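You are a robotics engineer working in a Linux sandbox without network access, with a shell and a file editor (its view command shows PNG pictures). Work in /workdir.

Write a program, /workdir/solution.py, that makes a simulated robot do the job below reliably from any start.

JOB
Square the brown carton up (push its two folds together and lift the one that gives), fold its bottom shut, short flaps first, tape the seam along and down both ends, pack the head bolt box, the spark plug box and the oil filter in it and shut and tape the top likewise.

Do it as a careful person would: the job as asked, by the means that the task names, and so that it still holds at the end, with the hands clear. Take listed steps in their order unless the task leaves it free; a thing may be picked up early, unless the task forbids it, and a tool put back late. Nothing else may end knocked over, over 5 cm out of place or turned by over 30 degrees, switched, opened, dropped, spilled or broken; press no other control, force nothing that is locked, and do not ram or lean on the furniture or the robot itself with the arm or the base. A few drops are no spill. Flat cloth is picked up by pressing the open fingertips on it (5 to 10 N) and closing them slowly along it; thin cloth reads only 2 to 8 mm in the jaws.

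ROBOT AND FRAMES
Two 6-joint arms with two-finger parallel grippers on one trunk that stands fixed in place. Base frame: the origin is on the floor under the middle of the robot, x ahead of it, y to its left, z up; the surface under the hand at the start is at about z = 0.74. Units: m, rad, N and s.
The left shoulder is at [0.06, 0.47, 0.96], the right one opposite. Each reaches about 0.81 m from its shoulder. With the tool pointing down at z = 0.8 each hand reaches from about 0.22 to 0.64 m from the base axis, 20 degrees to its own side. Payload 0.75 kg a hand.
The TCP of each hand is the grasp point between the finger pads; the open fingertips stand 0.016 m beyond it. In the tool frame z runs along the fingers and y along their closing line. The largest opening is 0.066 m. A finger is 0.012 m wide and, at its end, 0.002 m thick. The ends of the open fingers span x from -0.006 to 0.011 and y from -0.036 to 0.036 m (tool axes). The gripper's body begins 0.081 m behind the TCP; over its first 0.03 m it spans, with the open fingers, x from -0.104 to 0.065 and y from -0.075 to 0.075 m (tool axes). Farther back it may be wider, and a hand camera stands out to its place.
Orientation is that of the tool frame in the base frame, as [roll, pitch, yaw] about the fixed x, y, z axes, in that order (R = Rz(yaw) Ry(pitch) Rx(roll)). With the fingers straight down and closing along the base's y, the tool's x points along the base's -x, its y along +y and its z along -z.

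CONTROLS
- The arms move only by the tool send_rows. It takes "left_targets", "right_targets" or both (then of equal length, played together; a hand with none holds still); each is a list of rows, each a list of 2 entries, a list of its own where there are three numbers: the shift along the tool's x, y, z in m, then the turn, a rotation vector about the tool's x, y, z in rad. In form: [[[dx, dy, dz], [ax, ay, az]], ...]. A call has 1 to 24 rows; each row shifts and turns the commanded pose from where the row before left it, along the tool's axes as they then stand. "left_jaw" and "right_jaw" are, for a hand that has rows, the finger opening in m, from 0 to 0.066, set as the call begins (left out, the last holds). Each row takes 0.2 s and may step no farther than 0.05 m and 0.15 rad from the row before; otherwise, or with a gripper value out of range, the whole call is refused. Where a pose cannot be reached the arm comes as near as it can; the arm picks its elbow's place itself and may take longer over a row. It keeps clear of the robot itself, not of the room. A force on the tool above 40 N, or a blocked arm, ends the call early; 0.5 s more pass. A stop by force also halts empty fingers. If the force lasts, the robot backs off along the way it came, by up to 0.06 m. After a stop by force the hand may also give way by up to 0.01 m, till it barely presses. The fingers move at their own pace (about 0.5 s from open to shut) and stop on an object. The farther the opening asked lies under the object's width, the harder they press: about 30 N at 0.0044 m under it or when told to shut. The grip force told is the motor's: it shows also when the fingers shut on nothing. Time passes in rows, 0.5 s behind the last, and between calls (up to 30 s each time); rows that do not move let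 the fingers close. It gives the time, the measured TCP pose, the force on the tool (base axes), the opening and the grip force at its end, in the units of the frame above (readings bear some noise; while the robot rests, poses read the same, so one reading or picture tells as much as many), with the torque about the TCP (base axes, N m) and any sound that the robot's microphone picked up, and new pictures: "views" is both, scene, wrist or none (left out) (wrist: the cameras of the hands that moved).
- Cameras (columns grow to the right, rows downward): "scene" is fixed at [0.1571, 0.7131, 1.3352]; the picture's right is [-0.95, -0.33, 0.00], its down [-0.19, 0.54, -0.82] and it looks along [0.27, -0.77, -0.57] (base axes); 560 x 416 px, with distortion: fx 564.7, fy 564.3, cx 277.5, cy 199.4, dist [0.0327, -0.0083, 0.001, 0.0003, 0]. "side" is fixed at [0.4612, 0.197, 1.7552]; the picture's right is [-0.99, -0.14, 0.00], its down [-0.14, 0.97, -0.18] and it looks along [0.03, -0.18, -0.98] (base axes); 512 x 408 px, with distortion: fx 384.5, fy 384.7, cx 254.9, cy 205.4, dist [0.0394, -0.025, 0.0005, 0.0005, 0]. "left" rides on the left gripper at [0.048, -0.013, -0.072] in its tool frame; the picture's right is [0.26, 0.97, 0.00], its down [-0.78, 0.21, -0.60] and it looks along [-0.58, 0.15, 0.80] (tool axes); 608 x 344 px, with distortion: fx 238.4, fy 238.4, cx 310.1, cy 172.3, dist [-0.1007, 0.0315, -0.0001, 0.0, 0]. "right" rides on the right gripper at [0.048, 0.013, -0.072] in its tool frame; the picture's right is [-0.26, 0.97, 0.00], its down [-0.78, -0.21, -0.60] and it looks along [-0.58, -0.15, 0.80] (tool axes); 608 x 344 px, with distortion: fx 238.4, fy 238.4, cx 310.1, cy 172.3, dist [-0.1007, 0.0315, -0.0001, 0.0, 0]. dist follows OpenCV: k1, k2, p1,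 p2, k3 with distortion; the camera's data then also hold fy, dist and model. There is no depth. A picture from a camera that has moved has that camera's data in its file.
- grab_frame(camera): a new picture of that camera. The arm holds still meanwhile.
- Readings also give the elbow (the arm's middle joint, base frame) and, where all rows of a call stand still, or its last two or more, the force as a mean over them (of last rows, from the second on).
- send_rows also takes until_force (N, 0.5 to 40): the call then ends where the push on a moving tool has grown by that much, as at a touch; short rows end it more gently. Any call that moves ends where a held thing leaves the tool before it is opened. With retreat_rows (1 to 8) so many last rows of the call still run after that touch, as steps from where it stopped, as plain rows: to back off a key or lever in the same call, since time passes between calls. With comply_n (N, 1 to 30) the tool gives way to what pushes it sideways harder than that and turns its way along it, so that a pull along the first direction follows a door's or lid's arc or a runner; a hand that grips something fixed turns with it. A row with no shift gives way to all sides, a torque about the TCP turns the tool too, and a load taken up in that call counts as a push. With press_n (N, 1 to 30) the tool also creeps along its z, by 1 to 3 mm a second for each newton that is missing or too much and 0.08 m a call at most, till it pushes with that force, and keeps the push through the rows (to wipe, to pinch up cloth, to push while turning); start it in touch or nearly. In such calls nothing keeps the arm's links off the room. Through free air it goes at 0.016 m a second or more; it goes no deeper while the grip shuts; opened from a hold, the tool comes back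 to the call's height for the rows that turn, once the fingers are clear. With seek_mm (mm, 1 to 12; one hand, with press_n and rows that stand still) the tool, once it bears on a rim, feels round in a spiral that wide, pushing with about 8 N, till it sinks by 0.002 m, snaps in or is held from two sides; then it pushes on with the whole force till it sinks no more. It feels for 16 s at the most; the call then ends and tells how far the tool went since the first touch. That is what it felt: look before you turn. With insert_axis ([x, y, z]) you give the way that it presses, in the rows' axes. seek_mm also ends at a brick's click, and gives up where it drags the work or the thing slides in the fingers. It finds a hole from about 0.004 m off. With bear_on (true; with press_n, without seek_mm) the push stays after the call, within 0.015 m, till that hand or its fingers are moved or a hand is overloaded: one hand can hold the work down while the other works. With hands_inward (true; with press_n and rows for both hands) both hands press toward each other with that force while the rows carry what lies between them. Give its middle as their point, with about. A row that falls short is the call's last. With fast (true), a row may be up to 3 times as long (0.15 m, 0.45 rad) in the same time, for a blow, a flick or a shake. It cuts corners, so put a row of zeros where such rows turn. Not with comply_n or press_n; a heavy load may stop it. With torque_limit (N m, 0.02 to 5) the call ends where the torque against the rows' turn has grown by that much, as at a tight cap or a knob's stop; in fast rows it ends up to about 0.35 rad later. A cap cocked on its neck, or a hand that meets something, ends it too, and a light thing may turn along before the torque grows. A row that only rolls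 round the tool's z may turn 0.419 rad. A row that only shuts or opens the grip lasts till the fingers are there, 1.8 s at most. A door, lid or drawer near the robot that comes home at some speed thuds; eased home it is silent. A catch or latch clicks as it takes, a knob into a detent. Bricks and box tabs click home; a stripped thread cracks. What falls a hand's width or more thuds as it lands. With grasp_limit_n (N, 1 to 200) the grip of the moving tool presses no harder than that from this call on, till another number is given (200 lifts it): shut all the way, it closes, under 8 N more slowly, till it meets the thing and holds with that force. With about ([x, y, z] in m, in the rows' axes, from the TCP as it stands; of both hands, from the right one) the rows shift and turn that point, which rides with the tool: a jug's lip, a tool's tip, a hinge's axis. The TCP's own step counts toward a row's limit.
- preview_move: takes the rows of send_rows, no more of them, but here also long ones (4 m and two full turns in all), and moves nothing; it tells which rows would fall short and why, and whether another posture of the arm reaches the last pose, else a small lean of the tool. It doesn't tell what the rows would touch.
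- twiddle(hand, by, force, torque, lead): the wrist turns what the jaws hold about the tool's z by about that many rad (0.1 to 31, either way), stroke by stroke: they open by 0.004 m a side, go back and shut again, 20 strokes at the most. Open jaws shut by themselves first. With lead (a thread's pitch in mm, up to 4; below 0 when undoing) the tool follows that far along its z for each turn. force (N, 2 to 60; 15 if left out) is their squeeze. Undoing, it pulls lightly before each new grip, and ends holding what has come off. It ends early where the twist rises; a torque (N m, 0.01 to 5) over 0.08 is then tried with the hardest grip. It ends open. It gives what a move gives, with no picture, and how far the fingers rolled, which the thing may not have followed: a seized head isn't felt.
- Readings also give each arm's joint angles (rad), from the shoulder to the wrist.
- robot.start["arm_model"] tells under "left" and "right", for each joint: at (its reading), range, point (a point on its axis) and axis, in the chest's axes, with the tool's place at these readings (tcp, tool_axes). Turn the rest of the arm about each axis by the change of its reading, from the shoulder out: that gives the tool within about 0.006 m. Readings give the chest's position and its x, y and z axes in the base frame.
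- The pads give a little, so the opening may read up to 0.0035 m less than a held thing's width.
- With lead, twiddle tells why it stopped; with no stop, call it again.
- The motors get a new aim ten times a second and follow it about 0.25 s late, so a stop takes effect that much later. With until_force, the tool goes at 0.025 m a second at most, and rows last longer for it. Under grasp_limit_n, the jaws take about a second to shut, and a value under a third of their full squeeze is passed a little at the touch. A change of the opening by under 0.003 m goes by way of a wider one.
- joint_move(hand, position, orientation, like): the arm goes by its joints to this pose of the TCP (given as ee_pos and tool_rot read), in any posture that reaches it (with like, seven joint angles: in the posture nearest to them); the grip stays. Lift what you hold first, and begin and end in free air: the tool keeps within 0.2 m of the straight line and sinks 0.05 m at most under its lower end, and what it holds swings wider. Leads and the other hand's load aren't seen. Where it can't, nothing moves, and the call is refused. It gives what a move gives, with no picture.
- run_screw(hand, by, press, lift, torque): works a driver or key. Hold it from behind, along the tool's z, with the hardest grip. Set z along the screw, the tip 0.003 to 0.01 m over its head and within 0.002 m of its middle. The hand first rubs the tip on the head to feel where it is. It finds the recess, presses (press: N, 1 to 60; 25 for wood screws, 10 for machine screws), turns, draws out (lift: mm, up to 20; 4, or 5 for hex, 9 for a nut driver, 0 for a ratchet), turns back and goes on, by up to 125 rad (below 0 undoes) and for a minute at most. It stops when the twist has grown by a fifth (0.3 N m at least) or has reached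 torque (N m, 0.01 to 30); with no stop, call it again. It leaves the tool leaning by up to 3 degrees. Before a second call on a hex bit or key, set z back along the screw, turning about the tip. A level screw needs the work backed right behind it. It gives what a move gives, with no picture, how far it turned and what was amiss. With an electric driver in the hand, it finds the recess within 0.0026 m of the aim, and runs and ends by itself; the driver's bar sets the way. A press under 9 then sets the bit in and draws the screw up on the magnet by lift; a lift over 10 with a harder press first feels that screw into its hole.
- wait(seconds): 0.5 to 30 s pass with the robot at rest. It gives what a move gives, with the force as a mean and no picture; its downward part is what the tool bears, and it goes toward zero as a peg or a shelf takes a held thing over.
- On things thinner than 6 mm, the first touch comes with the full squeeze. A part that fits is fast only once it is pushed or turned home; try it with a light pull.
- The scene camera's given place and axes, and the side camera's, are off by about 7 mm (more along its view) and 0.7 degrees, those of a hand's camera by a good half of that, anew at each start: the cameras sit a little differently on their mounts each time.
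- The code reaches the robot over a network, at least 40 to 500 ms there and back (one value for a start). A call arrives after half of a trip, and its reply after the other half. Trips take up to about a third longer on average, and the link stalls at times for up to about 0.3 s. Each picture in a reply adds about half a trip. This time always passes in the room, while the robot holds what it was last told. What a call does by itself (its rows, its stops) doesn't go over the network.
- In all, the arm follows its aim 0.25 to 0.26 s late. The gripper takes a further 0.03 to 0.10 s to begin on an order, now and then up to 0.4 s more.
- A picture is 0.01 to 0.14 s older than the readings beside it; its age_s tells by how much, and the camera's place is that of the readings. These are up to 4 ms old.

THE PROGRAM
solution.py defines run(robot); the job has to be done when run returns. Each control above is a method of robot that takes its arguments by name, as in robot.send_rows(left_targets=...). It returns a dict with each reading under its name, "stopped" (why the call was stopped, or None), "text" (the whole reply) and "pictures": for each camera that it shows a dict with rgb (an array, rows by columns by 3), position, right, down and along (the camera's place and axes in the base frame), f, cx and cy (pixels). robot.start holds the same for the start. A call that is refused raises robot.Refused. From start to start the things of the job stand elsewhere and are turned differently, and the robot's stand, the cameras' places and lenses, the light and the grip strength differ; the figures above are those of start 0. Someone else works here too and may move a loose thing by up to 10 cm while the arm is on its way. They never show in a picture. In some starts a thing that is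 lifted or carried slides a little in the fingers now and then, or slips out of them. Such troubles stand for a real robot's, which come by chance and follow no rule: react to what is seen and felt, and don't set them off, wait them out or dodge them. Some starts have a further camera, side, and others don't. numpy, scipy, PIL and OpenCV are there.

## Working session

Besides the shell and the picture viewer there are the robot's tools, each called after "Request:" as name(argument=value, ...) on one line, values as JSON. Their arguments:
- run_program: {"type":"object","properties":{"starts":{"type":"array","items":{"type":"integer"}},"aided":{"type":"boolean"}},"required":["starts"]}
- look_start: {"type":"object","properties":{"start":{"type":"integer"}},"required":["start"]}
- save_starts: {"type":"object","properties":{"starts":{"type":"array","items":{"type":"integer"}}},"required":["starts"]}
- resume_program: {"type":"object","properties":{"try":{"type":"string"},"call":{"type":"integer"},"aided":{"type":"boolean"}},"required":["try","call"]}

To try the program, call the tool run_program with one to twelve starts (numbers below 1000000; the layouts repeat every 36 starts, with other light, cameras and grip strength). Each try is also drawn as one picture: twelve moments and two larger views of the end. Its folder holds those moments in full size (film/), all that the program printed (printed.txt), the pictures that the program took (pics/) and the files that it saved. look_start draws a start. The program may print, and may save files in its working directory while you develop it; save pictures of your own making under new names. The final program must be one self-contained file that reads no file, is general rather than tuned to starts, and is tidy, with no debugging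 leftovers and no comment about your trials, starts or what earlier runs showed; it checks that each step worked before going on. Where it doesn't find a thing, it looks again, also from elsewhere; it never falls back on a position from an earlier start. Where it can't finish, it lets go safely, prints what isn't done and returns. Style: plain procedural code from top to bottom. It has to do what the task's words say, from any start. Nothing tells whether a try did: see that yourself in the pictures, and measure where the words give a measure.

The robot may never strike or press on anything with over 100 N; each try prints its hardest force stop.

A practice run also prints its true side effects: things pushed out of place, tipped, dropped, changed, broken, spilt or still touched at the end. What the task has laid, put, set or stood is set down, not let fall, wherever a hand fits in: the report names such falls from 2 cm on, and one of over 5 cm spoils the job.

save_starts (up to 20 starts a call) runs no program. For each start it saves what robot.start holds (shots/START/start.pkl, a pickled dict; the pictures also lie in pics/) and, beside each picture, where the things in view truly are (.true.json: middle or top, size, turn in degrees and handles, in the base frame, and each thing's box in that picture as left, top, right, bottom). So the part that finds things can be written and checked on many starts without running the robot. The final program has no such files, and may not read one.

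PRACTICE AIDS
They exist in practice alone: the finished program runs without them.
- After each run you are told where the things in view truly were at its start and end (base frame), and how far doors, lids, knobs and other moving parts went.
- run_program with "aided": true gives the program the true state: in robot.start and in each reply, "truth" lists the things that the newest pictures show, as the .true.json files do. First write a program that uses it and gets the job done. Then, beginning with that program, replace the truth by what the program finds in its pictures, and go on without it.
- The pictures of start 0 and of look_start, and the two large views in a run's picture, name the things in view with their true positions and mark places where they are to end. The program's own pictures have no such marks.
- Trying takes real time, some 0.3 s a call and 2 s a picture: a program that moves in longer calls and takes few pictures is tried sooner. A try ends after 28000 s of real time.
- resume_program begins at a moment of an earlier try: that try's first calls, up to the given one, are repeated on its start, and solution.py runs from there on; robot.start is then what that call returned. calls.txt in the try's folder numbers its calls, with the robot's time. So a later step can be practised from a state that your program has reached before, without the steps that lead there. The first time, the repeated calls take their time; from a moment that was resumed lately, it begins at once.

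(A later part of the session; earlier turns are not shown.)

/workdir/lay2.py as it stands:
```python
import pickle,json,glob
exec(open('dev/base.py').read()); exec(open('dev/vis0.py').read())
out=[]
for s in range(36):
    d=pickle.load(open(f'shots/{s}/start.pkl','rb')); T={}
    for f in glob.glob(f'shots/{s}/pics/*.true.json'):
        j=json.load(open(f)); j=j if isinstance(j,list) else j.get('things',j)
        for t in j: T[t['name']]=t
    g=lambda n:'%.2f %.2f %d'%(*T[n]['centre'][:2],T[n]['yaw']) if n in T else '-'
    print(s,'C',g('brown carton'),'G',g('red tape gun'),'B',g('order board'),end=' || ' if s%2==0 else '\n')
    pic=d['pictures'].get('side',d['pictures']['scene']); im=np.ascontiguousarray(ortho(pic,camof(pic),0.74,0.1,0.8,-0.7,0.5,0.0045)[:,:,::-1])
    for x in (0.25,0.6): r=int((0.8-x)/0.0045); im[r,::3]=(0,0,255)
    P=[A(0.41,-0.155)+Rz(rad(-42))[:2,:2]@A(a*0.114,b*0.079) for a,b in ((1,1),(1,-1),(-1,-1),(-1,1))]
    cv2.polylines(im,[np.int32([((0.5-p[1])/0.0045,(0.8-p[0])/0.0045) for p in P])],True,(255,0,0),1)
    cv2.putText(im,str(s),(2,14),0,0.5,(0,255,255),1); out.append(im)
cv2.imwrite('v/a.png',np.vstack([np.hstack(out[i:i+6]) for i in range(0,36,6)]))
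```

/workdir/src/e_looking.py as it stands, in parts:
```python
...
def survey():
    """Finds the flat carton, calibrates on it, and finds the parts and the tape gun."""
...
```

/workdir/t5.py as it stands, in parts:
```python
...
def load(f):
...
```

```bash
cd /workdir && for r in runs/056_start21 runs/056_start0; do echo == $r; cut -c1-230 $r/log.txt | grep -v '^  File\|^    ' | tail -n 42; done
```

```text
== runs/056_start21
  .16 t36 l [ 0.335 -0.229  1.049] e[ 1  0 -4] r[0 0 0] F[-8  9  2] g66.0
  .18 t40 l [ 0.341 -0.181  0.931] e[ -1   3 -33] r[2 2 0] F[-5 14 -2] g66.0
  .20 t44 l [ 0.257 -0.236  0.999] e[-1 -1  6] r[ 0 -1 -1] F[  6 -11  -6] g66.0
  .22 t49 l [ 0.286 -0.172  0.895] e[  0   4 -23] r[2 1 0] F[  4 -15  -6] g66.0
  .24 t52 l [ 0.371 -0.189  0.975] e[-1  1 -5] r[0 0 0] F[-4  8  6] g66.0
  .26 t58 l [ 0.447 -0.086  0.902] e[ -1   4 -23] r[2 2 0] F[-11  16  -2] g66.0
  .28 t62 l [ 0.539 -0.123  1.038] e[ 0 -1 -3] r[0 0 0] F[-3  4  4] g66.0
  .30 t67 l [ 0.408 -0.141  0.939] e[  1   0 -25] r[2 1 0] F[-14  16   0] g66.0
  .32 t72 l [0.58  0.043 1.184] e[ 0  5 -3] r[-1  0  0] F[10 -8 -3] g66.0
  .34 t79 l [0.39  0.422 1.067] e[60  2  7] r[ 10  -8 -12] F[ 9 -3  3] g66.0
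  .35 t80 l [0.33  0.421 1.055] e[ 0  1 -5] r[0 1 0] F[ 8 -2  2] g66.0
  .36 t82 r [ 0.348 -0.306  0.986] e[ 0 -4 -2] r[-1  0  0] F[-6 -3 -1] g66.0
  .38 t86 r [ 0.232 -0.201  0.952] e[-1  1  2] r[0 0 1] F[6 5 2] g66.0
  .40 t89 r [ 0.253 -0.294  0.917] e[-1  0 -1] r[0 0 0] F[5 6 0] g66.0
  .42 t93 r [ 0.354 -0.174  0.956] e[ 0 -2 -8] r[-1  1  0] F[ -2 -10   0] g66.0
  .44 t99 r [ 0.503 -0.31   1.144] e[150 129 209] r[140  32 -31] F[ 8  5 -4] g66.0
  .45 t104 r [ 0.351 -0.436  0.937] e[-2  3  1] r[1 0 0] F[ 9 -2 -3] g66.0
  .47 t108 r [ 0.535 -0.447  0.926] e[ -3   3 -10] r[0 1 0] F[-13   4   0] g66.0
  .49 t112 r [ 0.757 -0.246  1.048] e[ 3 -1 -3] r[-1  1  0] F[-10  -4   4] g66.0
  .51 t118 r [ 0.468 -0.124  0.939] e[ -1   0 -17] r[-1  1  0] F[ -8 -12  -1] g66.0
  .53 t124 r [ 0.398 -0.372  1.066] e[68 48  6] r[-15   7  53] F[11  5  6] g66.0
  .54 t127 r [ 0.329 -0.422  1.064] e[-1 -2  4] r[1 0 0] F[9 3 4] g66.0
calibrated [  0.458  -0.215 -98.451] 0.9995 [ 19.604   7.821  -9.602 -29.442  -8.198  34.046   0.483  -2.903   5.552  -3.56    1.884  -0.276   7.994  -8.297  10.553 -51.93   33.33    3.893  -3.215   0.017   5.047  -5.461   3.365  
  .55 t132 l [0.429 0.211 1.06 ] e[ 5 -3 -8] r[1 0 0] F[-12   5  -6] g66.0
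THING head bolt box [ 0.401  0.013 78.992] doubt [1.957 9.815 0.793] share 0.5455 true ((0.413 0.058 0.763) 78 0)
  .57 t136 l [ 0.336 -0.011  0.938] e[ 2  0 -3] r[1 0 0] F[-9 15 -3] g66.0
THING head bolt box [ 0.409  0.053 78.025] doubt [0.218 0.434 0.306] share 0.7969 true ((0.413 0.058 0.763) 78 0)
THING spark plug box [ 0.488  0.036 77.76 ] doubt [0.292 0.652 0.572] share 0.8678 true ((0.491 0.042 0.761) 78 0)
THING oil filter [ 0.563  0.019 -1.199] doubt [0.816 0.52  7.468] share 1 true ((0.568 0.026 0.775) 78 0)
  .59 t139 r [ 0.411 -0.487  1.046] e[-2 -1 -3] r[0 1 0] F[-9  4 -5] g66.0
THING tape gun [ 0.436 -0.576 -0.339] doubt [0.348 0.327 0.251] share 0.9697 true ((0.448 -0.57 0.769) 0 0)
MARK survey 60 real 145 s cpu 7
opening [  0.458  -0.215 -98.451   2.   ] -1.539
drag [  0.458  -0.215 -98.451] 0.5108 [  0.361  -0.18  -86.   ]
approach {right:(1 (90 90))}
  .61 t152 r [ 0.45  -0.291  0.875] e[ 3 -2 -1] r[-1  0  0] F[2 0 4] g66.0
  .62 t154 r [ 0.447 -0.288  0.787] e[-1  2  1] r[0 0 0] F[3 1 3] g66.0
CHECK [ 0.858  0.153 -0.301] share 0.9697
  .65 t157 r [ 0.451 -0.289  0.77 ] e[ 85 -34  22] r[  1  -1 -13] F[-1  0  2] g65.7 stopped in row 6 (right hand): the force on the tool passed its limit at 41 N
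Traceback (most recent call last):
RuntimeError: a move was cut short: stopped in row 6 (right hand): the force on the tool passed its limit at 41 N (the readings are from after the stop); the commanded pose is now the measured one

== runs/056_start0
  .18 t35 l [ 0.266 -0.244  1.142] e[ 0  0 -1] r[0 0 0] F[-5  8  4] g66.0
  .20 t40 l [ 0.262 -0.137  0.935] e[ -1   0 -22] r[2 1 0] F[-1  6  0] g66.0
  .22 t43 l [ 0.487 -0.128  1.017] e[ 2  2 -2] r[0 1 0] F[  5 -12  -8] g66.0
  .24 t47 l [0.431 0.078 0.905] e[ -2   1 -14] r[1 1 0] F[13 -8 -3] g66.0
  .26 t53 l [0.496 0.007 0.946] e[-10  15 -24] r[ 2 25 24] F[-14  11  -2] g66.0
  .27 t54 l [ 0.506 -0.009  0.962] e[ 0  0 -8] r[1 1 0] F[-12   9   0] g66.0
  .29 t58 l [0.619 0.166 1.258] e[-2  6  2] r[-1  0  0] F[11 -5 -2] g66.0
  .31 t63 l [0.331 0.42  1.056] e[ 1  0 -4] r[0 0 0] F[ 7 -3  3] g66.0
  .32 t66 r [ 0.32  -0.174  0.979] e[ 2 -4 -6] r[-1  0  0] F[-7 -9 -3] g66.0
  .34 t68 r [0.296 0.001 0.938] e[-1  2 -6] r[-1  0  1] F[ -8 -22  -4] g66.0
  .36 t73 r [0.12  0.066 0.961] e[1 1 5] r[ 0 -1  0] F[ 3 11 -4] g66.0
  .38 t76 r [ 0.222 -0.133  0.912] e[ 0  0 -7] r[-1  0  0] F[ 2  9 -5] g66.0
  .40 t82 r [ 0.404 -0.17   1.018] e[ -8 139  83] r[ 58  45 -35] F[-1  1 -8] g66.0
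  .41 t85 r [ 0.411 -0.308  0.935] e[-1  0  0] r[1 0 0] F[-1  0 -5] g66.0
  .43 t88 r [ 0.548 -0.25   0.934] e[  0  -4 -10] r[-1  1  0] F[-20  -6  -3] g66.0
  .45 t93 r [ 0.435 -0.323  0.921] e[2 1 3] r[ 0 -1  0] F[13  1 -3] g66.0
  .47 t97 r [ 0.602 -0.371  1.144] e[-1  1 -3] r[0 1 0] F[10  1 -1] g66.0
  .49 t102 r [ 0.33  -0.42   1.056] e[ 0  0 -4] r[0 1 0] F[8 2 3] g66.0
calibrated [   0.439   -0.059 -100.488] 0.9706 [  3.969   2.829  -9.917   1.975 -10.661  41.657  -1.143  -0.232   3.802   1.613   3.08    0.064 -12.969  -6.528   3.842  -3.444   5.858  24.802  -1.409   0.778  -0.009  -2.795   0.56
  .50 t108 l [0.428 0.214 1.063] e[ 3  0 -5] r[1 0 0] F[-11   5  -6] g66.0
THING head bolt box [   0.547    0.257 -105.18 ] doubt [0.383 0.713 0.481] share 0.9783 true ((0.543 0.262 0.763) -105 0)
THING spark plug box [   0.47     0.278 -104.957] doubt [0.393 0.673 0.758] share 1 true ((0.465 0.282 0.761) -105 0)
THING oil filter [0.396 0.299 0.182] doubt [0.48  0.493 7.859] share 1 true ((0.389 0.302 0.775) -105 0)
  .52 t110 r [ 0.412 -0.486  1.046] e[ 0  0 -3] r[0 1 1] F[-10   3  -5] g66.0
THING tape gun [ 0.446 -0.398 -1.113] doubt [0.352 0.271 0.184] share 1 true ((0.447 -0.394 0.769) 0 0)
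MARK survey 53 real 123 s cpu 6
opening [   0.439   -0.059 -100.488    2.   ] 0.5192
approach {left:(0.8308 (0 64 90)) right:(0.6842 (90))}
  .54 t117 l [0.669 0.123 1.037] e[ 0 -3 -8] r[0 1 0] F[ 0 -1  3] g0.0
  .56 t121 l [0.458 0.083 0.804] e[ -6   5 -20] r[1 2 0] F[-3  1  2] g0.0
  .57 t123 r [ 0.396 -0.309  0.845] e[ 3 -2  0] r[ 0  0 -1] F[2 0 5] g66.0
  .58 t124 l [0.464 0.069 0.776] e[ 1 -1  2] r[0 0 0] F[-10   8   3] g0.0 r [ 0.393 -0.303  0.795] e[0 0 0] r[0 0 0] F[3 1 3] g66.0
CHECK [-0.999 -2.177  0.254] share 0.9563
  .62 t126 l [0.462 0.066 0.758] e[0 0 1] r[0 0 0] F[-9  7  6] g0.0 r [ 0.395 -0.298  0.776] e[0 1 0] r[0 0 0] F[-5 -2  5] g66.0
  .63 t128 l [0.467 0.058 0.758] e[8 9 3] r[1 0 0] F[-12  17  10] g0.0 r [ 0.396 -0.289  0.774] e[-2 -8 -2] r[0 0 0] F[-12 -12   7] g66.0
squeezed 0.01001 0.008443
  .64 t131 l [0.468 0.061 0.758] e[10 12  2] r[ 1 -1  0] F[16 -3 -4] g0.0 r [ 0.399 -0.282  0.821] e[ 0 -9 -3] r[0 0 0] F[-4 -9 -6] g66.0
## popped (0.438 -0.05 0.756) -100 7 bB=0 bT=0 bw=178 fB=0 fT=0 lB=0 lT=0 lw=2
  .66 t134 l [0.482 0.073 0.756] e[26 38  1] r[11 -3  2] F[-4  3  2] g0.0 r [ 0.419 -0.256  0.892] e[  3 -75 -17] r[-3  0 -1] F[4 1 3] g66.0 stopped in row 14 (right hand): the force on the tool passed its limit at 40 N
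Traceback (most recent call last):
RuntimeError: a move was cut short: stopped in row 14 (right hand): the force on the tool passed its limit at 40 N (the readings are from after the stop); the commanded pose is now the measured one
```

```bash
cd /workdir && python3 - <<'E'
import json,glob,pickle
for s in range(36):
    T={}
    for f in glob.glob(f'shots/{s}/pics/*.true.json'):
        j=json.load(open(f)); j=j if isinstance(j,list) else j.get('things',j)
        for t in j: T[t['name']]=t
    if 'leaflet' in T: print(s,{k:T['leaflet'][k] for k in ('centre','size','yaw')},T['leaflet'].get('tilt'),T.get('brown carton',{}).get('centre'),T.get('brown carton',{}).get('yaw'))
for f in glob.glob('runs/05[45]*/survey.pkl'):
    T=pickle.load(open(f,'rb'))[1]; t=T.get('leaflet'); print(f[9:16],t and {k:t[k] for k in ('centre','size','yaw')},T['brown carton']['centre'],T['brown carton']['yaw'],sorted(n for n in T if 'carton' not in n))
E
python3 lay2.py >/dev/null
```

```text
3 {'centre': [0.759, -0.163, 0.873], 'size': [0.42, 0.193, 0.265], 'yaw': -97.0} 0 [0.384, -0.124, 0.742] -86.0
8 {'centre': [0.75, -0.194, 0.873], 'size': [0.42, 0.193, 0.265], 'yaw': -77.0} 0 [0.332, -0.14, 0.742] -95.0
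14 {'centre': [0.75, -0.268, 0.873], 'size': [0.42, 0.193, 0.265], 'yaw': -91.0} 0 [0.471, -0.15, 0.742] -87.0
15 {'centre': [0.795, -0.223, 0.873], 'size': [0.42, 0.193, 0.265], 'yaw': -99.0} 0 [0.438, -0.186, 0.742] -63.0
25 {'centre': [0.762, -0.12, 0.873], 'size': [0.42, 0.193, 0.265], 'yaw': -95.0} 0 [0.424, -0.214, 0.742] -81.0
26 {'centre': [0.705, -0.166, 0.873], 'size': [0.42, 0.193, 0.265], 'yaw': -97.0} 0 [0.375, -0.119, 0.742] -87.0
34 {'centre': [0.694, -0.026, 0.873], 'size': [0.42, 0.193, 0.265], 'yaw': -105.0} 0 [0.404, -0.112, 0.742] -119.0
start24 {'centre': [0.768, -0.101, 0.873], 'size': [0.42, 0.193, 0.265], 'yaw': -90.0} [0.418, -0.036, 0.742] -90.0 ['head bolt box', 'leaflet', 'oil filter', 'orange wiping cloth', 'order board', 'red tape gun', 'spark plug box', 'white wiping cloth']
start14 {'centre': [0.75, -0.268, 0.873], 'size': [0.42, 0.193, 0.265], 'yaw': -91.0} [0.471, -0.15, 0.742] -87.0 ['head bolt box', 'leaflet', 'oil filter', 'order board', 'red tape gun', 'spark plug box']
start20 {'centre': [0.799, -0.127, 0.873], 'size': [0.42, 0.193, 0.265], 'yaw': -92.0} [0.466, -0.101, 0.742] -110.0 ['head bolt box', 'leaflet', 'oil filter', 'orange wiping cloth', 'order board', 'red tape gun', 'spark plug box', 'white wiping cloth']
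start9/ {'centre': [0.892, -0.252, 0.873], 'size': [0.42, 0.193, 0.265], 'yaw': -81.0} [0.497, -0.148, 0.742] -76.0 ['head bolt box', 'leaflet', 'oil filter', 'orange wiping cloth', 'order board', 'red tape gun', 'spark plug box']
start21 {'centre': [0.768, -0.251, 0.873], 'size': [0.42, 0.193, 0.265], 'yaw': -90.0} [0.465, -0.21, 0.742] -98.0 ['head bolt box', 'leaflet', 'oil filter', 'order board', 'red tape gun', 'spark plug box']
start3/ {'centre': [0.759, -0.163, 0.873], 'size': [0.42, 0.193, 0.265], 'yaw': -97.0} [0.384, -0.124, 0.742] -86.0 ['head bolt box', 'leaflet', 'oil filter', 'orange wiping cloth', 'order board', 'red tape gun', 'spark plug box', 'white wiping cloth']
start31 None [0.471, -0.13, 0.742] -67.0 ['head bolt box', 'oil filter', 'order board', 'red tape gun', 'spark plug box']
```

View /workdir/v/a.png

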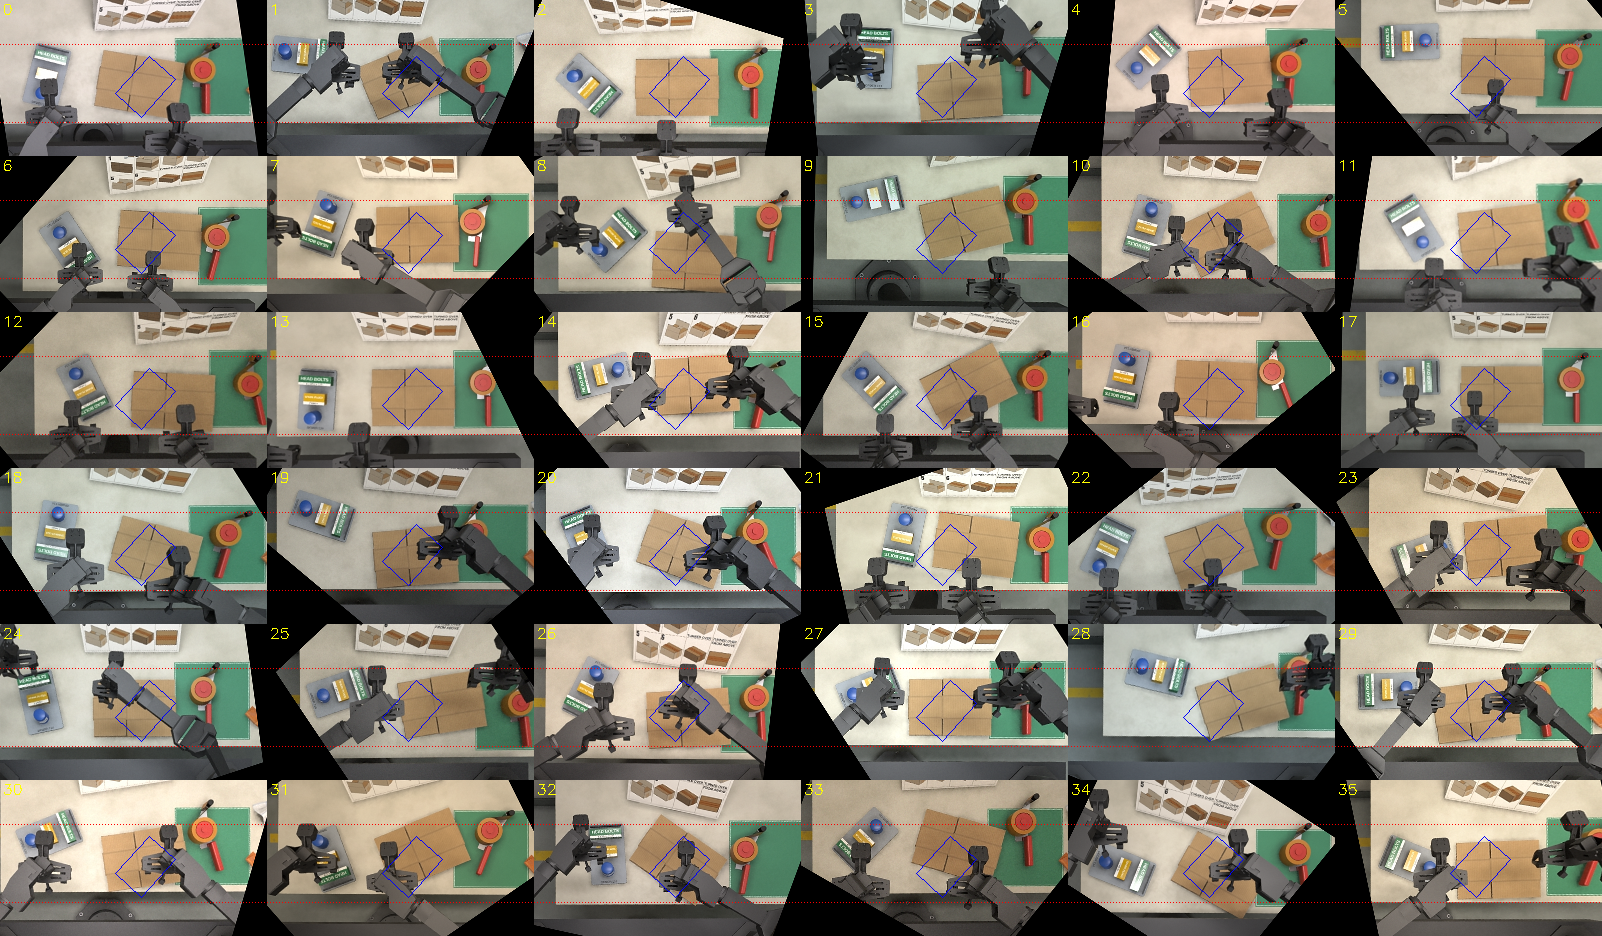

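```bash
cd /workdir && ls src dev && wc -l src/* && cat src/a_geometry.py src/b_arms.py
```

```text
dev:
base.py
e1.py
e10.py
e11.py
e12.py
e13.py
e14.py
e15.py
e16.py
e2.py
e3.py
e4.py
e5.py
e6.py
e7.py
e8.py
e9.py
hooks.py
kin.py
lib0.py
lib1.py
r1.py
s1.py
vis0.py

src:
a_geometry.py
b_arms.py
c_vision.py
d_things.py
e_looking.py
f_carton.py
  121 src/a_geometry.py
  367 src/b_arms.py
  231 src/c_vision.py
  111 src/d_things.py
  214 src/e_looking.py
  205 src/f_carton.py
 1249 total
"""Squares up a carton, tapes its bottom, packs three parts in it and tapes its top.

Lengths are in m. A pose is a 4 x 4 matrix in the base frame. Angles are in degrees,
except for joint angles and rotation vectors, which are in rad.
"""
from itertools import product

import cv2
import numpy as np
from scipy.ndimage import map_coordinates
from scipy.optimize import least_squares
from scipy.spatial.transform import Rotation

EX, EY, EZ = np.eye(3)
TABLE = 0.74
HANDS = ('left', 'right')
SIDE = {'left': 1, 'right': -1}
OTHER = {'left': 'right', 'right': 'left'}


# ---------------------------------------------------------------- geometry

def vec(*values):
    return np.array(values, float)


def unit(v):
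    return v / np.linalg.norm(v, axis=-1, keepdims=True)


def sin(angle):
    return np.sin(np.radians(angle))


def cos(angle):
    return np.cos(np.radians(angle))


def wrap(angle, period=360):
    return (angle + period / 2) % period - period / 2


def shift(x, y=None, z=None):
    """The pose that moves by a vector, or a stack of such poses."""
    p = np.asarray(x, float) if y is None else np.stack(np.broadcast_arrays(x, y, z), -1)
    T = np.zeros(p.shape[:-1] + (4, 4)) + np.eye(4)
    T[..., :3, 3] = p
    return T


def turn(axis, angle):
    """The pose that turns about the axis 'x', 'y' or 'z', or a stack of such poses."""
    i, j = {'x': (1, 2), 'y': (2, 0), 'z': (0, 1)}[axis]
    T = np.zeros(np.shape(angle) + (4, 4)) + np.eye(4)
    T[..., i, i] = T[..., j, j] = cos(angle)
    T[..., j, i] = sin(angle)
    T[..., i, j] = -sin(angle)
    return T


def twist(position, rotation_vector):
    T = shift(position)
    T[:3, :3] = cv2.Rodrigues(np.array(rotation_vector, float))[0]
    return T


def rotation_vector(T):
    return Rotation.from_matrix(T[..., :3, :3]).as_rotvec()


def inverse(T):
    return np.linalg.inv(T)


def origin(T):
    return T[..., :3, 3]


def axis(T, i):
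    return T[..., :3, i]


def apply(T, points):
    return np.asarray(points, float) @ np.swapaxes(T[..., :3, :3], -1, -2) + (origin(T) if T.ndim == 2 else origin(T)[..., None, :])


def at(position, T):
    """The orientation of T at another position."""
    return shift(position - origin(T)) @ T


def heading(direction):
    return np.degrees(np.arctan2(direction[..., 1], direction[..., 0]))


def lying(x, y, yaw, z=TABLE):
    return shift(x, y, z) @ turn('z', yaw)


def pointing(azimuth, dip, spin=0):
    """A tool orientation. With no spin the fingers close level and the camera is underneath."""
    return turn('z', azimuth) @ turn('y', 90 + np.asarray(dip, float)) @ turn('z', spin)


def subdivide(ways, step, angle):
    """Fills in poses between those of each hand's way, equally many for all hands."""
    ways = {hand: np.array(way) for hand, way in ways.items()}
    turns = {hand: rotation_vector(inverse(way[:-1]) @ way[1:]) for hand, way in ways.items()}
    counts = np.max([np.maximum(np.linalg.norm(np.diff(origin(way), axis=0), axis=1) / step,
                                np.linalg.norm(turns[hand], axis=1) / angle) for hand, way in ways.items()], axis=0)
    counts = np.maximum(np.ceil(counts - 1e-6), 1).astype(int)
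    leg = np.repeat(np.arange(len(counts)), counts)
    part = np.concatenate([np.arange(1, n + 1) / n for n in counts])[:, None]
    filled = {}
    for hand, way in ways.items():
        poses = shift(origin(way[leg]) * (1 - part) + origin(way[leg + 1]) * part)
        poses[:, :3, :3] = way[leg, :3, :3] @ Rotation.from_rotvec(turns[hand][leg] * part).as_matrix()
        filled[hand] = np.concatenate([way[:1], poses])
    return filled


# ---------------------------------------------------------------- the arms

SHOULDER = {'left': vec(0.06, 0.47, 0.9605), 'right': vec(0.06, -0.47, 0.9605)}
UPPER_ARM, FOREARM, WRIST, ELBOW_SET = 0.30594, 0.30, 0.20, 0.1974
LOWEST = vec(-3.054, -1.815, 0.035, -3.054, -1.8326, -3.054)
HIGHEST = vec(3.054, 1.2217, 3.1067, 3.054, 2.199, 3.054)
FINGER_END = 0.016
WIDE = 0.066

# Spheres (x, y, z, radius) in the tool frame; those of a finger move out with half the opening.
FINGER_SPHERES = np.array([[0, 0.001, 0.011, 0.006], [0, 0.003, -0.005, 0.009], [0, 0.007, -0.025, 0.014], [0, 0.012, -0.05, 0.02]])
BODY_SPHERES = np.array([[0, y, -0.094, 0.02] for y in (-0.058, -0.03, 0, 0.03, 0.058)]
                        + [[0.048, 0, -0.092, 0.022], [-0.065, 0, -0.125, 0.027], [-0.093, 0, -0.125, 0.027],
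                           [0, 0, -0.125, 0.034], [0, 0, -0.16, 0.036], [0, 0, -0.2, 0.045]])

ROBOT = {}
ARM = {hand: {'offset': np.zeros(6), 'load': np.zeros((0, 4)), 'busy': False} for hand in HANDS}
OBSTACLES = {'table': [(shift(0.5, 0, TABLE - 0.5), vec(2, 2, 0.5))],
             'trunk': [(shift(-0.03, 0, 0.6), vec(0.2, 0.6, 0.24))],
             'back of the table': [(shift(0.63, 0, TABLE) @ turn('y', 34) @ shift(0.1, 0, 0.16), vec(0.1, 2, 0.18))]}


def forward(hand, q):
    """The tool's pose and the elbow's place for joint angles, or for a stack of them."""
    a = np.degrees(np.moveaxis(np.asarray(q, float), -1, 0))
    s = -SIDE[hand]
    base = turn('z', s * a[0])
    elbow = SHOULDER[hand] + UPPER_ARM * axis(base @ turn('y', a[1] + np.degrees(ELBOW_SET)), 2)
    forearm = shift(elbow) @ base @ turn('y', a[1] + a[2]) @ shift(0, 0, FOREARM)
    return forearm @ turn('z', s * a[3]) @ turn('y', a[4]) @ turn('z', s * a[5]) @ shift(0, 0, WRIST), elbow


def joints(hand, T, bend):
    """The joint angles for poses, with the wrist bent to the side `bend`, and how far they are from a limit."""
    s = -SIDE[hand]
    d = origin(T) - WRIST * axis(T, 2) - SHOULDER[hand]
    stretch = ((d * d).sum(-1) - UPPER_ARM ** 2 - FOREARM ** 2) / (2 * UPPER_ARM * FOREARM)
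    elbow = np.arccos(np.clip(stretch, -1, 1))
    swing = np.arctan2(d[..., 1], d[..., 0])
    lean = (np.arctan2(np.hypot(d[..., 0], d[..., 1]), d[..., 2])
            - np.arctan2(FOREARM * np.sin(elbow), UPPER_ARM + FOREARM * np.cos(elbow)))
    M = turn('y', -np.degrees(lean + elbow)) @ turn('z', -np.degrees(swing)) @ T
    q = np.stack([s * swing, lean - ELBOW_SET, elbow + ELBOW_SET,
                  s * np.arctan2(bend * M[..., 1, 2], bend * M[..., 0, 2]),
                  bend * np.arccos(np.clip(M[..., 2, 2], -1, 1)),
                  s * np.arctan2(bend * M[..., 2, 1], -bend * M[..., 2, 0])], -1)
    read = q - ARM[hand]['offset']
    limits = np.minimum(np.minimum(q, read) - LOWEST, HIGHEST - np.maximum(q, read)).min(-1)
    return q, np.minimum.reduce([limits, np.abs(q[..., 4]) - 0.12, elbow - 0.2 - np.maximum(stretch - 1, 0)])


def follow(hand, poses, bend):
    """The joint angles along a way, and their least distance from a limit."""
    q, margin = joints(hand, poses, bend)
    jump = np.abs(np.diff(q, axis=0)).max() if len(q) > 1 else 0
    return q, min(margin.min(), 1.0 - jump)


def bend_of(hand):
    return 1 if ARM[hand]['q'][4] >= 0 else -1


def spheres(hand, q, jaw):
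    """Centres and radii of spheres round the fingers, the gripper, the forearm and the load, for a stack of joint angles."""
    T, elbow = forward(hand, q)
    finger = FINGER_SPHERES + vec(0, jaw / 2, 0, 0)
    gripper = np.vstack([finger, finger * vec(1, -1, 1, 1), BODY_SPHERES])
    wrist = origin(T) - WRIST * axis(T, 2)
    forearm = np.stack([wrist + (elbow - wrist) * part for part in (0.2, 0.4, 0.6, 0.8, 1)], -2)
    load = ARM[hand]['load']
    return (np.concatenate([apply(T, gripper[:, :3]), forearm, apply(T, load[:, :3])], -2),
            np.r_[gripper[:, 3], [0.045] * 5, load[:, 3]])


def distance(points, boxes):
    """How far points lie outside the nearest of some boxes (pose, half sizes)."""
    least = np.full(points.shape[:-1], np.inf)
    for T, half in boxes:
        d = np.abs((points - origin(T)) @ T[:3, :3]) - half
        least = np.minimum(least, np.linalg.norm(np.maximum(d, 0), axis=-1) + np.minimum(d.max(-1), 0))
    return least


def room(hand, q, jaw, touching=(), moving=()):
    """The free space round an arm for a stack of joint angles.

    The fingers and their load may meet what is `touching`, and what is `moving` does not count.
    """
    centres, radii = spheres(hand, q, jaw)
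    body = slice(2 * len(FINGER_SPHERES), 2 * len(FINGER_SPHERES) + len(BODY_SPHERES) + 5)
    free = np.full(len(q), np.inf)
    for name, boxes in OBSTACLES.items():
        if name not in moving:
            part = body if name in touching else slice(None)
            free = np.minimum(free, (distance(centres[:, part], boxes) - radii[part]).min(-1))
    if OTHER[hand] not in moving:
        free = np.minimum(free, (distance_to_arm(centres, OTHER[hand]) - radii).min(-1) - 0.01)
    return free


def distance_to_arm(points, hand):
    centres, radii = spheres(hand, ARM[hand]['q'][None], ARM[hand]['jaw'])
    return (np.linalg.norm(points[..., None, :] - centres[0], axis=-1) - radii).min(-1)


def motor_joints(hand, reply):
    """The joint angles as the motors read them, refined by the tool's pose."""
    coarse = vec(*reply[hand + '_joint angles'])[[0, 1, 3, 4, 5, 6]]
    fine = joints(hand, read_pose(hand, reply), 1 if coarse[4] >= 0 else -1)[0]
    return fine if np.abs(fine - coarse).max() < 0.03 else coarse


def read_pose(hand, reply):
    return twist(reply[hand + '_ee_pos'], Rotation.from_euler('xyz', reply[hand + '_tool_rot']).as_rotvec())


def where(hand):
    """Where the tool truly is."""
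    return forward(hand, motor_joints(hand, ROBOT['reply']) + ARM[hand]['offset'])[0]


def opening(hand):
    return ROBOT['reply'][hand + '_finger_gap']


def aim(hand, by=0):
    """Where the tool was last sent, shifted."""
    return shift(by + np.zeros(3)) @ ARM[hand]['aim']


def lag(hand):
    return origin(aim(hand)) - origin(where(hand))


def command_for(hand, q, drag):
    """The pose to command so that the joints come to rest at q, although their friction holds them back."""
    play = vec(0.0035, 0.0135 + 0.012 * abs(np.sin(q[1] + ELBOW_SET)), 0.008, 0.003, 0.004, 0.003)
    return forward(hand, q - ARM[hand]['offset'] + play * drag)[0]


def take_bearings(hand):
    """Takes the place at which a free arm rests as the result of its last command."""
    arm = ARM[hand]
    arm['q'] = motor_joints(hand, ROBOT['reply']) + arm['offset']
    arm['command'] = command_for(hand, arm['q'], arm['drag'])


def start_arms(robot):
    ROBOT.update(robot=robot, reply=robot.start)
    for hand in HANDS:
        ARM[hand].update(drag=np.zeros(6), jaw=opening(hand), aim=where(hand))
        take_bearings(hand)


def send(paths, jaws=None, **options):
    """Drives the arms through stacks of joint angles. Gives the text of the replies."""
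    rows = {hand: [] for hand in paths}
    for step in zip(*paths.values()):
        goals, pieces = {}, 1
        for hand, q in zip(paths, step):
            arm = ARM[hand]
            arm['drag'] = np.clip(arm['drag'] + (q - arm['q']) / 0.001, -1, 1)
            arm['q'] = q
            goals[hand] = command_for(hand, q, arm['drag'])
            change = inverse(arm['command']) @ goals[hand]
            pieces = max(pieces, int(max(np.linalg.norm(origin(change)) / 0.0495, np.linalg.norm(rotation_vector(change)) / 0.149)) + 1)
        for hand, goal in goals.items():
            change = inverse(ARM[hand]['command']) @ goal
            move, spin = origin(change) / pieces, rotation_vector(change) / pieces
            rows[hand] += [[apply(twist(0 * EZ, -k * spin), move).tolist(), spin.tolist()] for k in range(pieces)]
            ARM[hand]['command'] = goal
    for hand in paths:
        ARM[hand]['aim'] = forward(hand, ARM[hand]['q'])[0]
    for hand, jaw in (jaws or {}).items():
        ARM[hand]['jaw'] = jaw
        options[hand + '_jaw'] = float(jaw)
    text = ''
    for first in range(0, len(rows[hand]), 24):
        reply = ROBOT['robot'].send_rows(**{hand + '_targets': rows[hand][first:first + 24] for hand in rows}, **options)
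        ROBOT['reply'] = reply
        text += reply['text']
        dbg_reply(paths)
        if reply['stopped'] or 'out of reach' in reply['text']:
            for hand in paths:
                ARM[hand].update(drag=np.zeros(6), aim=where(hand))
                take_bearings(hand)
            raise RuntimeError('a move was cut short: %s' % (reply['stopped'] or 'out of reach'))
    return text


def press(ways, step=0.01, jaws=None, **options):
    """Moves the hands through lists of poses, in touch with something or about to be."""
    ways = subdivide({hand: [aim(hand)] + list(way) for hand, way in ways.items()}, step, min(0.12, step * 6))
    paths = {}
    for hand, way in ways.items():
        q, margin = follow(hand, way, bend_of(hand))
        if margin < min(-0.1, follow(hand, way[:1], bend_of(hand))[1]):
            raise RuntimeError('the %s arm cannot follow its way' % hand)
        paths[hand] = q[1:]
    return send(paths, jaws, **options)


def glide(ways, step=0.03, jaws=None, **options):
    """Moves the hands through lists of poses in free air."""
    press(ways, step, jaws, **options)
    for hand in ways:
        take_bearings(hand)


def settle(*hands):
    """Corrects what the last free move fell short by."""
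    for _ in range(3):
        astray = [hand for hand in hands if np.linalg.norm(lag(hand)) > 0.0015]
        if astray:
            glide({hand: [aim(hand)] for hand in astray})


def set_jaws(jaws, **options):
    press({hand: [aim(hand)] * 3 for hand in jaws}, jaws=jaws, **options)


def wait(seconds):
    ROBOT['reply'] = ROBOT['robot'].wait(seconds=seconds)


def feel(directions, farthest, step=0.003, give=0.003):
    """Advances the hands in small steps until each falls behind. Gives the poses of those that met something."""
    before = {hand: lag(hand) @ d for hand, d in directions.items()}
    met = {}
    for _ in range(round(farthest / step)):
        going = {hand: d for hand, d in directions.items() if hand not in met}
        if going:
            press({hand: [aim(hand, step * d)] for hand, d in going.items()})
        met.update({hand: where(hand) for hand, d in going.items() if lag(hand) @ d - before[hand] > give})
    return met


def joint_path(hand, corners):
    """Joint angles along straight lines between corners. The wrist passes its straight pose by itself."""
    stops = [corners[0]]
    for b in corners[1:]:
        a = stops[-1]
        if a[4] * b[4] < 0:
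            middle = a + (b - a) * a[4] / (a[4] - b[4])
            stops += [middle + vec(0, 0, 0, 0, 0.17 * np.sign(end[4]), 0) for end in (a, b)]
        stops.append(b)
    path = [stops[0][None]]
    for a, b in zip(stops, stops[1:]):
        T = forward(hand, np.linspace(a, b, 9))[0]
        length = np.linalg.norm(np.diff(origin(T), axis=0), axis=1).max() / 0.038
        angle = np.linalg.norm(rotation_vector(inverse(T[:-1]) @ T[1:]), axis=1).max() / 0.125
        count = 1 if a[4] * b[4] < 0 else int(max(8 * length, 8 * angle, np.abs(b - a).max() / 0.14)) + 1
        path.append(np.linspace(a, b, count + 1)[1:])
    return np.vstack(path)


def route(hand, goal, jaw):
    """A short way by the joints to the goal that keeps clear of everything, or None."""
    start = ARM[hand]['q']
    jaw = max(jaw, ARM[hand]['jaw'])
    ends = room(hand, np.array([start, goal]), jaw)
    chance = np.random.default_rng(0)
    for tried in range(400):
        spread = min(tried / 60, 1)
        between = [start + (goal - start) * part + spread * (chance.normal(size=6) * vec(0.25, 0.2, 0.25, 0.2, 0.3, 0.2) - vec(0, 0.25, 0, 0, 0, 0))
                   for part in (chance.uniform(0, 0.15), chance.uniform(0.85, 1))] if tried else []
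        between = [np.clip(q, LOWEST + vec(0.15, 0.15, 0.5, 0.15, 0.15, 0.15), HIGHEST - 0.15) for q in between]
        if any(abs(q[4]) < 0.2 for q in between):
            continue
        path = joint_path(hand, [start] + between + [goal])
        steps = np.abs(np.diff(path, axis=0)).max(1)
        gone = np.r_[0, np.cumsum(steps)]
        needed = np.minimum(0.04, np.minimum(ends[0] + 0.06 * gone, ends[1] + 0.06 * (gone[-1] - gone))) - 0.004
        if (room(hand, path, jaw) >= needed).all():
            return path[1:]
    return None


def swing(hand, path, jaw):
    """Drives a free arm along a route. Rows cannot take the wrist through its straight pose, so that is a joint move."""
    arm = ARM[hand]
    for piece in np.split(path, np.flatnonzero(np.diff(path[:, 4] >= 0)) + 1):
        if piece[0, 4] * arm['q'][4] < 0:
            q = piece[0] - arm['offset']
            T = forward(hand, q)[0]
            ROBOT['reply'] = ROBOT['robot'].joint_move(
                hand=hand, position=origin(T).tolist(), like=np.insert(q, 2, 0).tolist(),
                orientation=Rotation.from_matrix(T[:3, :3]).as_euler('xyz').tolist())
            arm.update(q=piece[0], command=T)
        send({hand: piece}, {hand: jaw})
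    take_bearings(hand)


def travel(hand, goal, jaw=WIDE):
    """Takes a hand through free air to joint angles. The other hand makes way if it has to and can."""
    path = route(hand, goal, jaw) if room(hand, goal[None], jaw)[0] > -0.005 else None
    if path is None and not ARM[OTHER[hand]]['busy']:
        park(OTHER[hand])
    path = route(hand, goal, jaw) if path is None else path
    if path is None:
        raise RuntimeError('no free way for the %s arm' % hand)
    swing(hand, path, jaw)


def park(hand):
    goal = joints(hand, shift(0.33, 0.42 * SIDE[hand], 1.06) @ pointing(0, 80), 1)[0]
    path = route(hand, goal, ARM[hand]['jaw'])
    if path is None:
        raise RuntimeError('no free way for the %s arm' % hand)
    swing(hand, path, ARM[hand]['jaw'])


def rate(hand, way, jaw, touching=(), moving=()):
    """How well a hand can follow a way: 1 at best, below 0 if it cannot. Also gives the first joint angles."""
    way = subdivide({hand: list(way) + [way[-1]]}, 0.04, 0.2)[hand]
    now = bend_of(hand)
    q, margin = follow(hand, way, now)
    if margin < 0.3:
        q, margin = max((q, margin), follow(hand, way, -now), key=lambda path: path[1] + 0.02 * (path[0][0, 4] * now > 0))
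    mark = min(margin / 0.3, 1)
    if mark > -1:
        mark = min(mark, room(hand, q, jaw, touching, (OTHER[hand],) * (not ARM[OTHER[hand]]['busy']) + moving).min() / 0.025)
    return mark, q[0]


def best(hand, way_of, options, jaw, touching=(), moving=()):
    """The way that rates best, with its mark. Options are a cost, which counts against the mark, and arguments for `way_of`."""
    top, chosen = -np.inf, None
    for cost, *choice in sorted(options, key=lambda option: option[0]):
        if 1 - cost <= top:
            break
        way = way_of(*choice)
        mark, q = rate(hand, way, jaw, touching, moving)
        if mark - cost - (mark < 0) > top:
            top, chosen = mark - cost - (mark < 0), {'mark': mark, 'way': way, 'q': q, 'jaw': jaw, 'choice': choice}
    return chosen


def worst(plans):
    return min(plan['mark'] for plan in plans.values())


def approach(plans):
    """Brings the hands to the first poses of their ways, in a posture from which they can follow them."""
    dbg('approach', {hand: (plan['mark'], plan['choice']) for hand, plan in plans.items()})
    if worst(plans) < -0.3:
        raise RuntimeError('it is out of reach or hemmed in')
    for hand in 2 * sorted(plans, key=lambda hand: -room(hand, plans[hand]['q'][None], plans[hand]['jaw'])[0]):
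        if np.abs(plans[hand]['q'] - ARM[hand]['q']).max() > 0.1 or ARM[hand]['jaw'] != plans[hand]['jaw']:
            travel(hand, plans[hand]['q'], plans[hand]['jaw'])


def part_of(plans, first, last=None):
    return {hand: plan['way'][first:last] for hand, plan in plans.items()}


def withdraw(*hands):
    """Draws hands back along their fingers and upward until they are clear."""
    for _ in range(4):
        tight = [hand for hand in hands if room(hand, ARM[hand]['q'][None], ARM[hand]['jaw'])[0] < 0.02]
        if tight:
            glide({hand: [aim(hand, 0.025 * unit(EZ - axis(aim(hand), 2)))] for hand in tight}, 0.015)


def fingertip(T, finger=0, jaw=0):
    """The tool's pose that puts the end of a finger (-1 or 1, or 0 for their middle) at T."""
    return T @ shift(0, -finger * jaw / 2, -FINGER_END)
```

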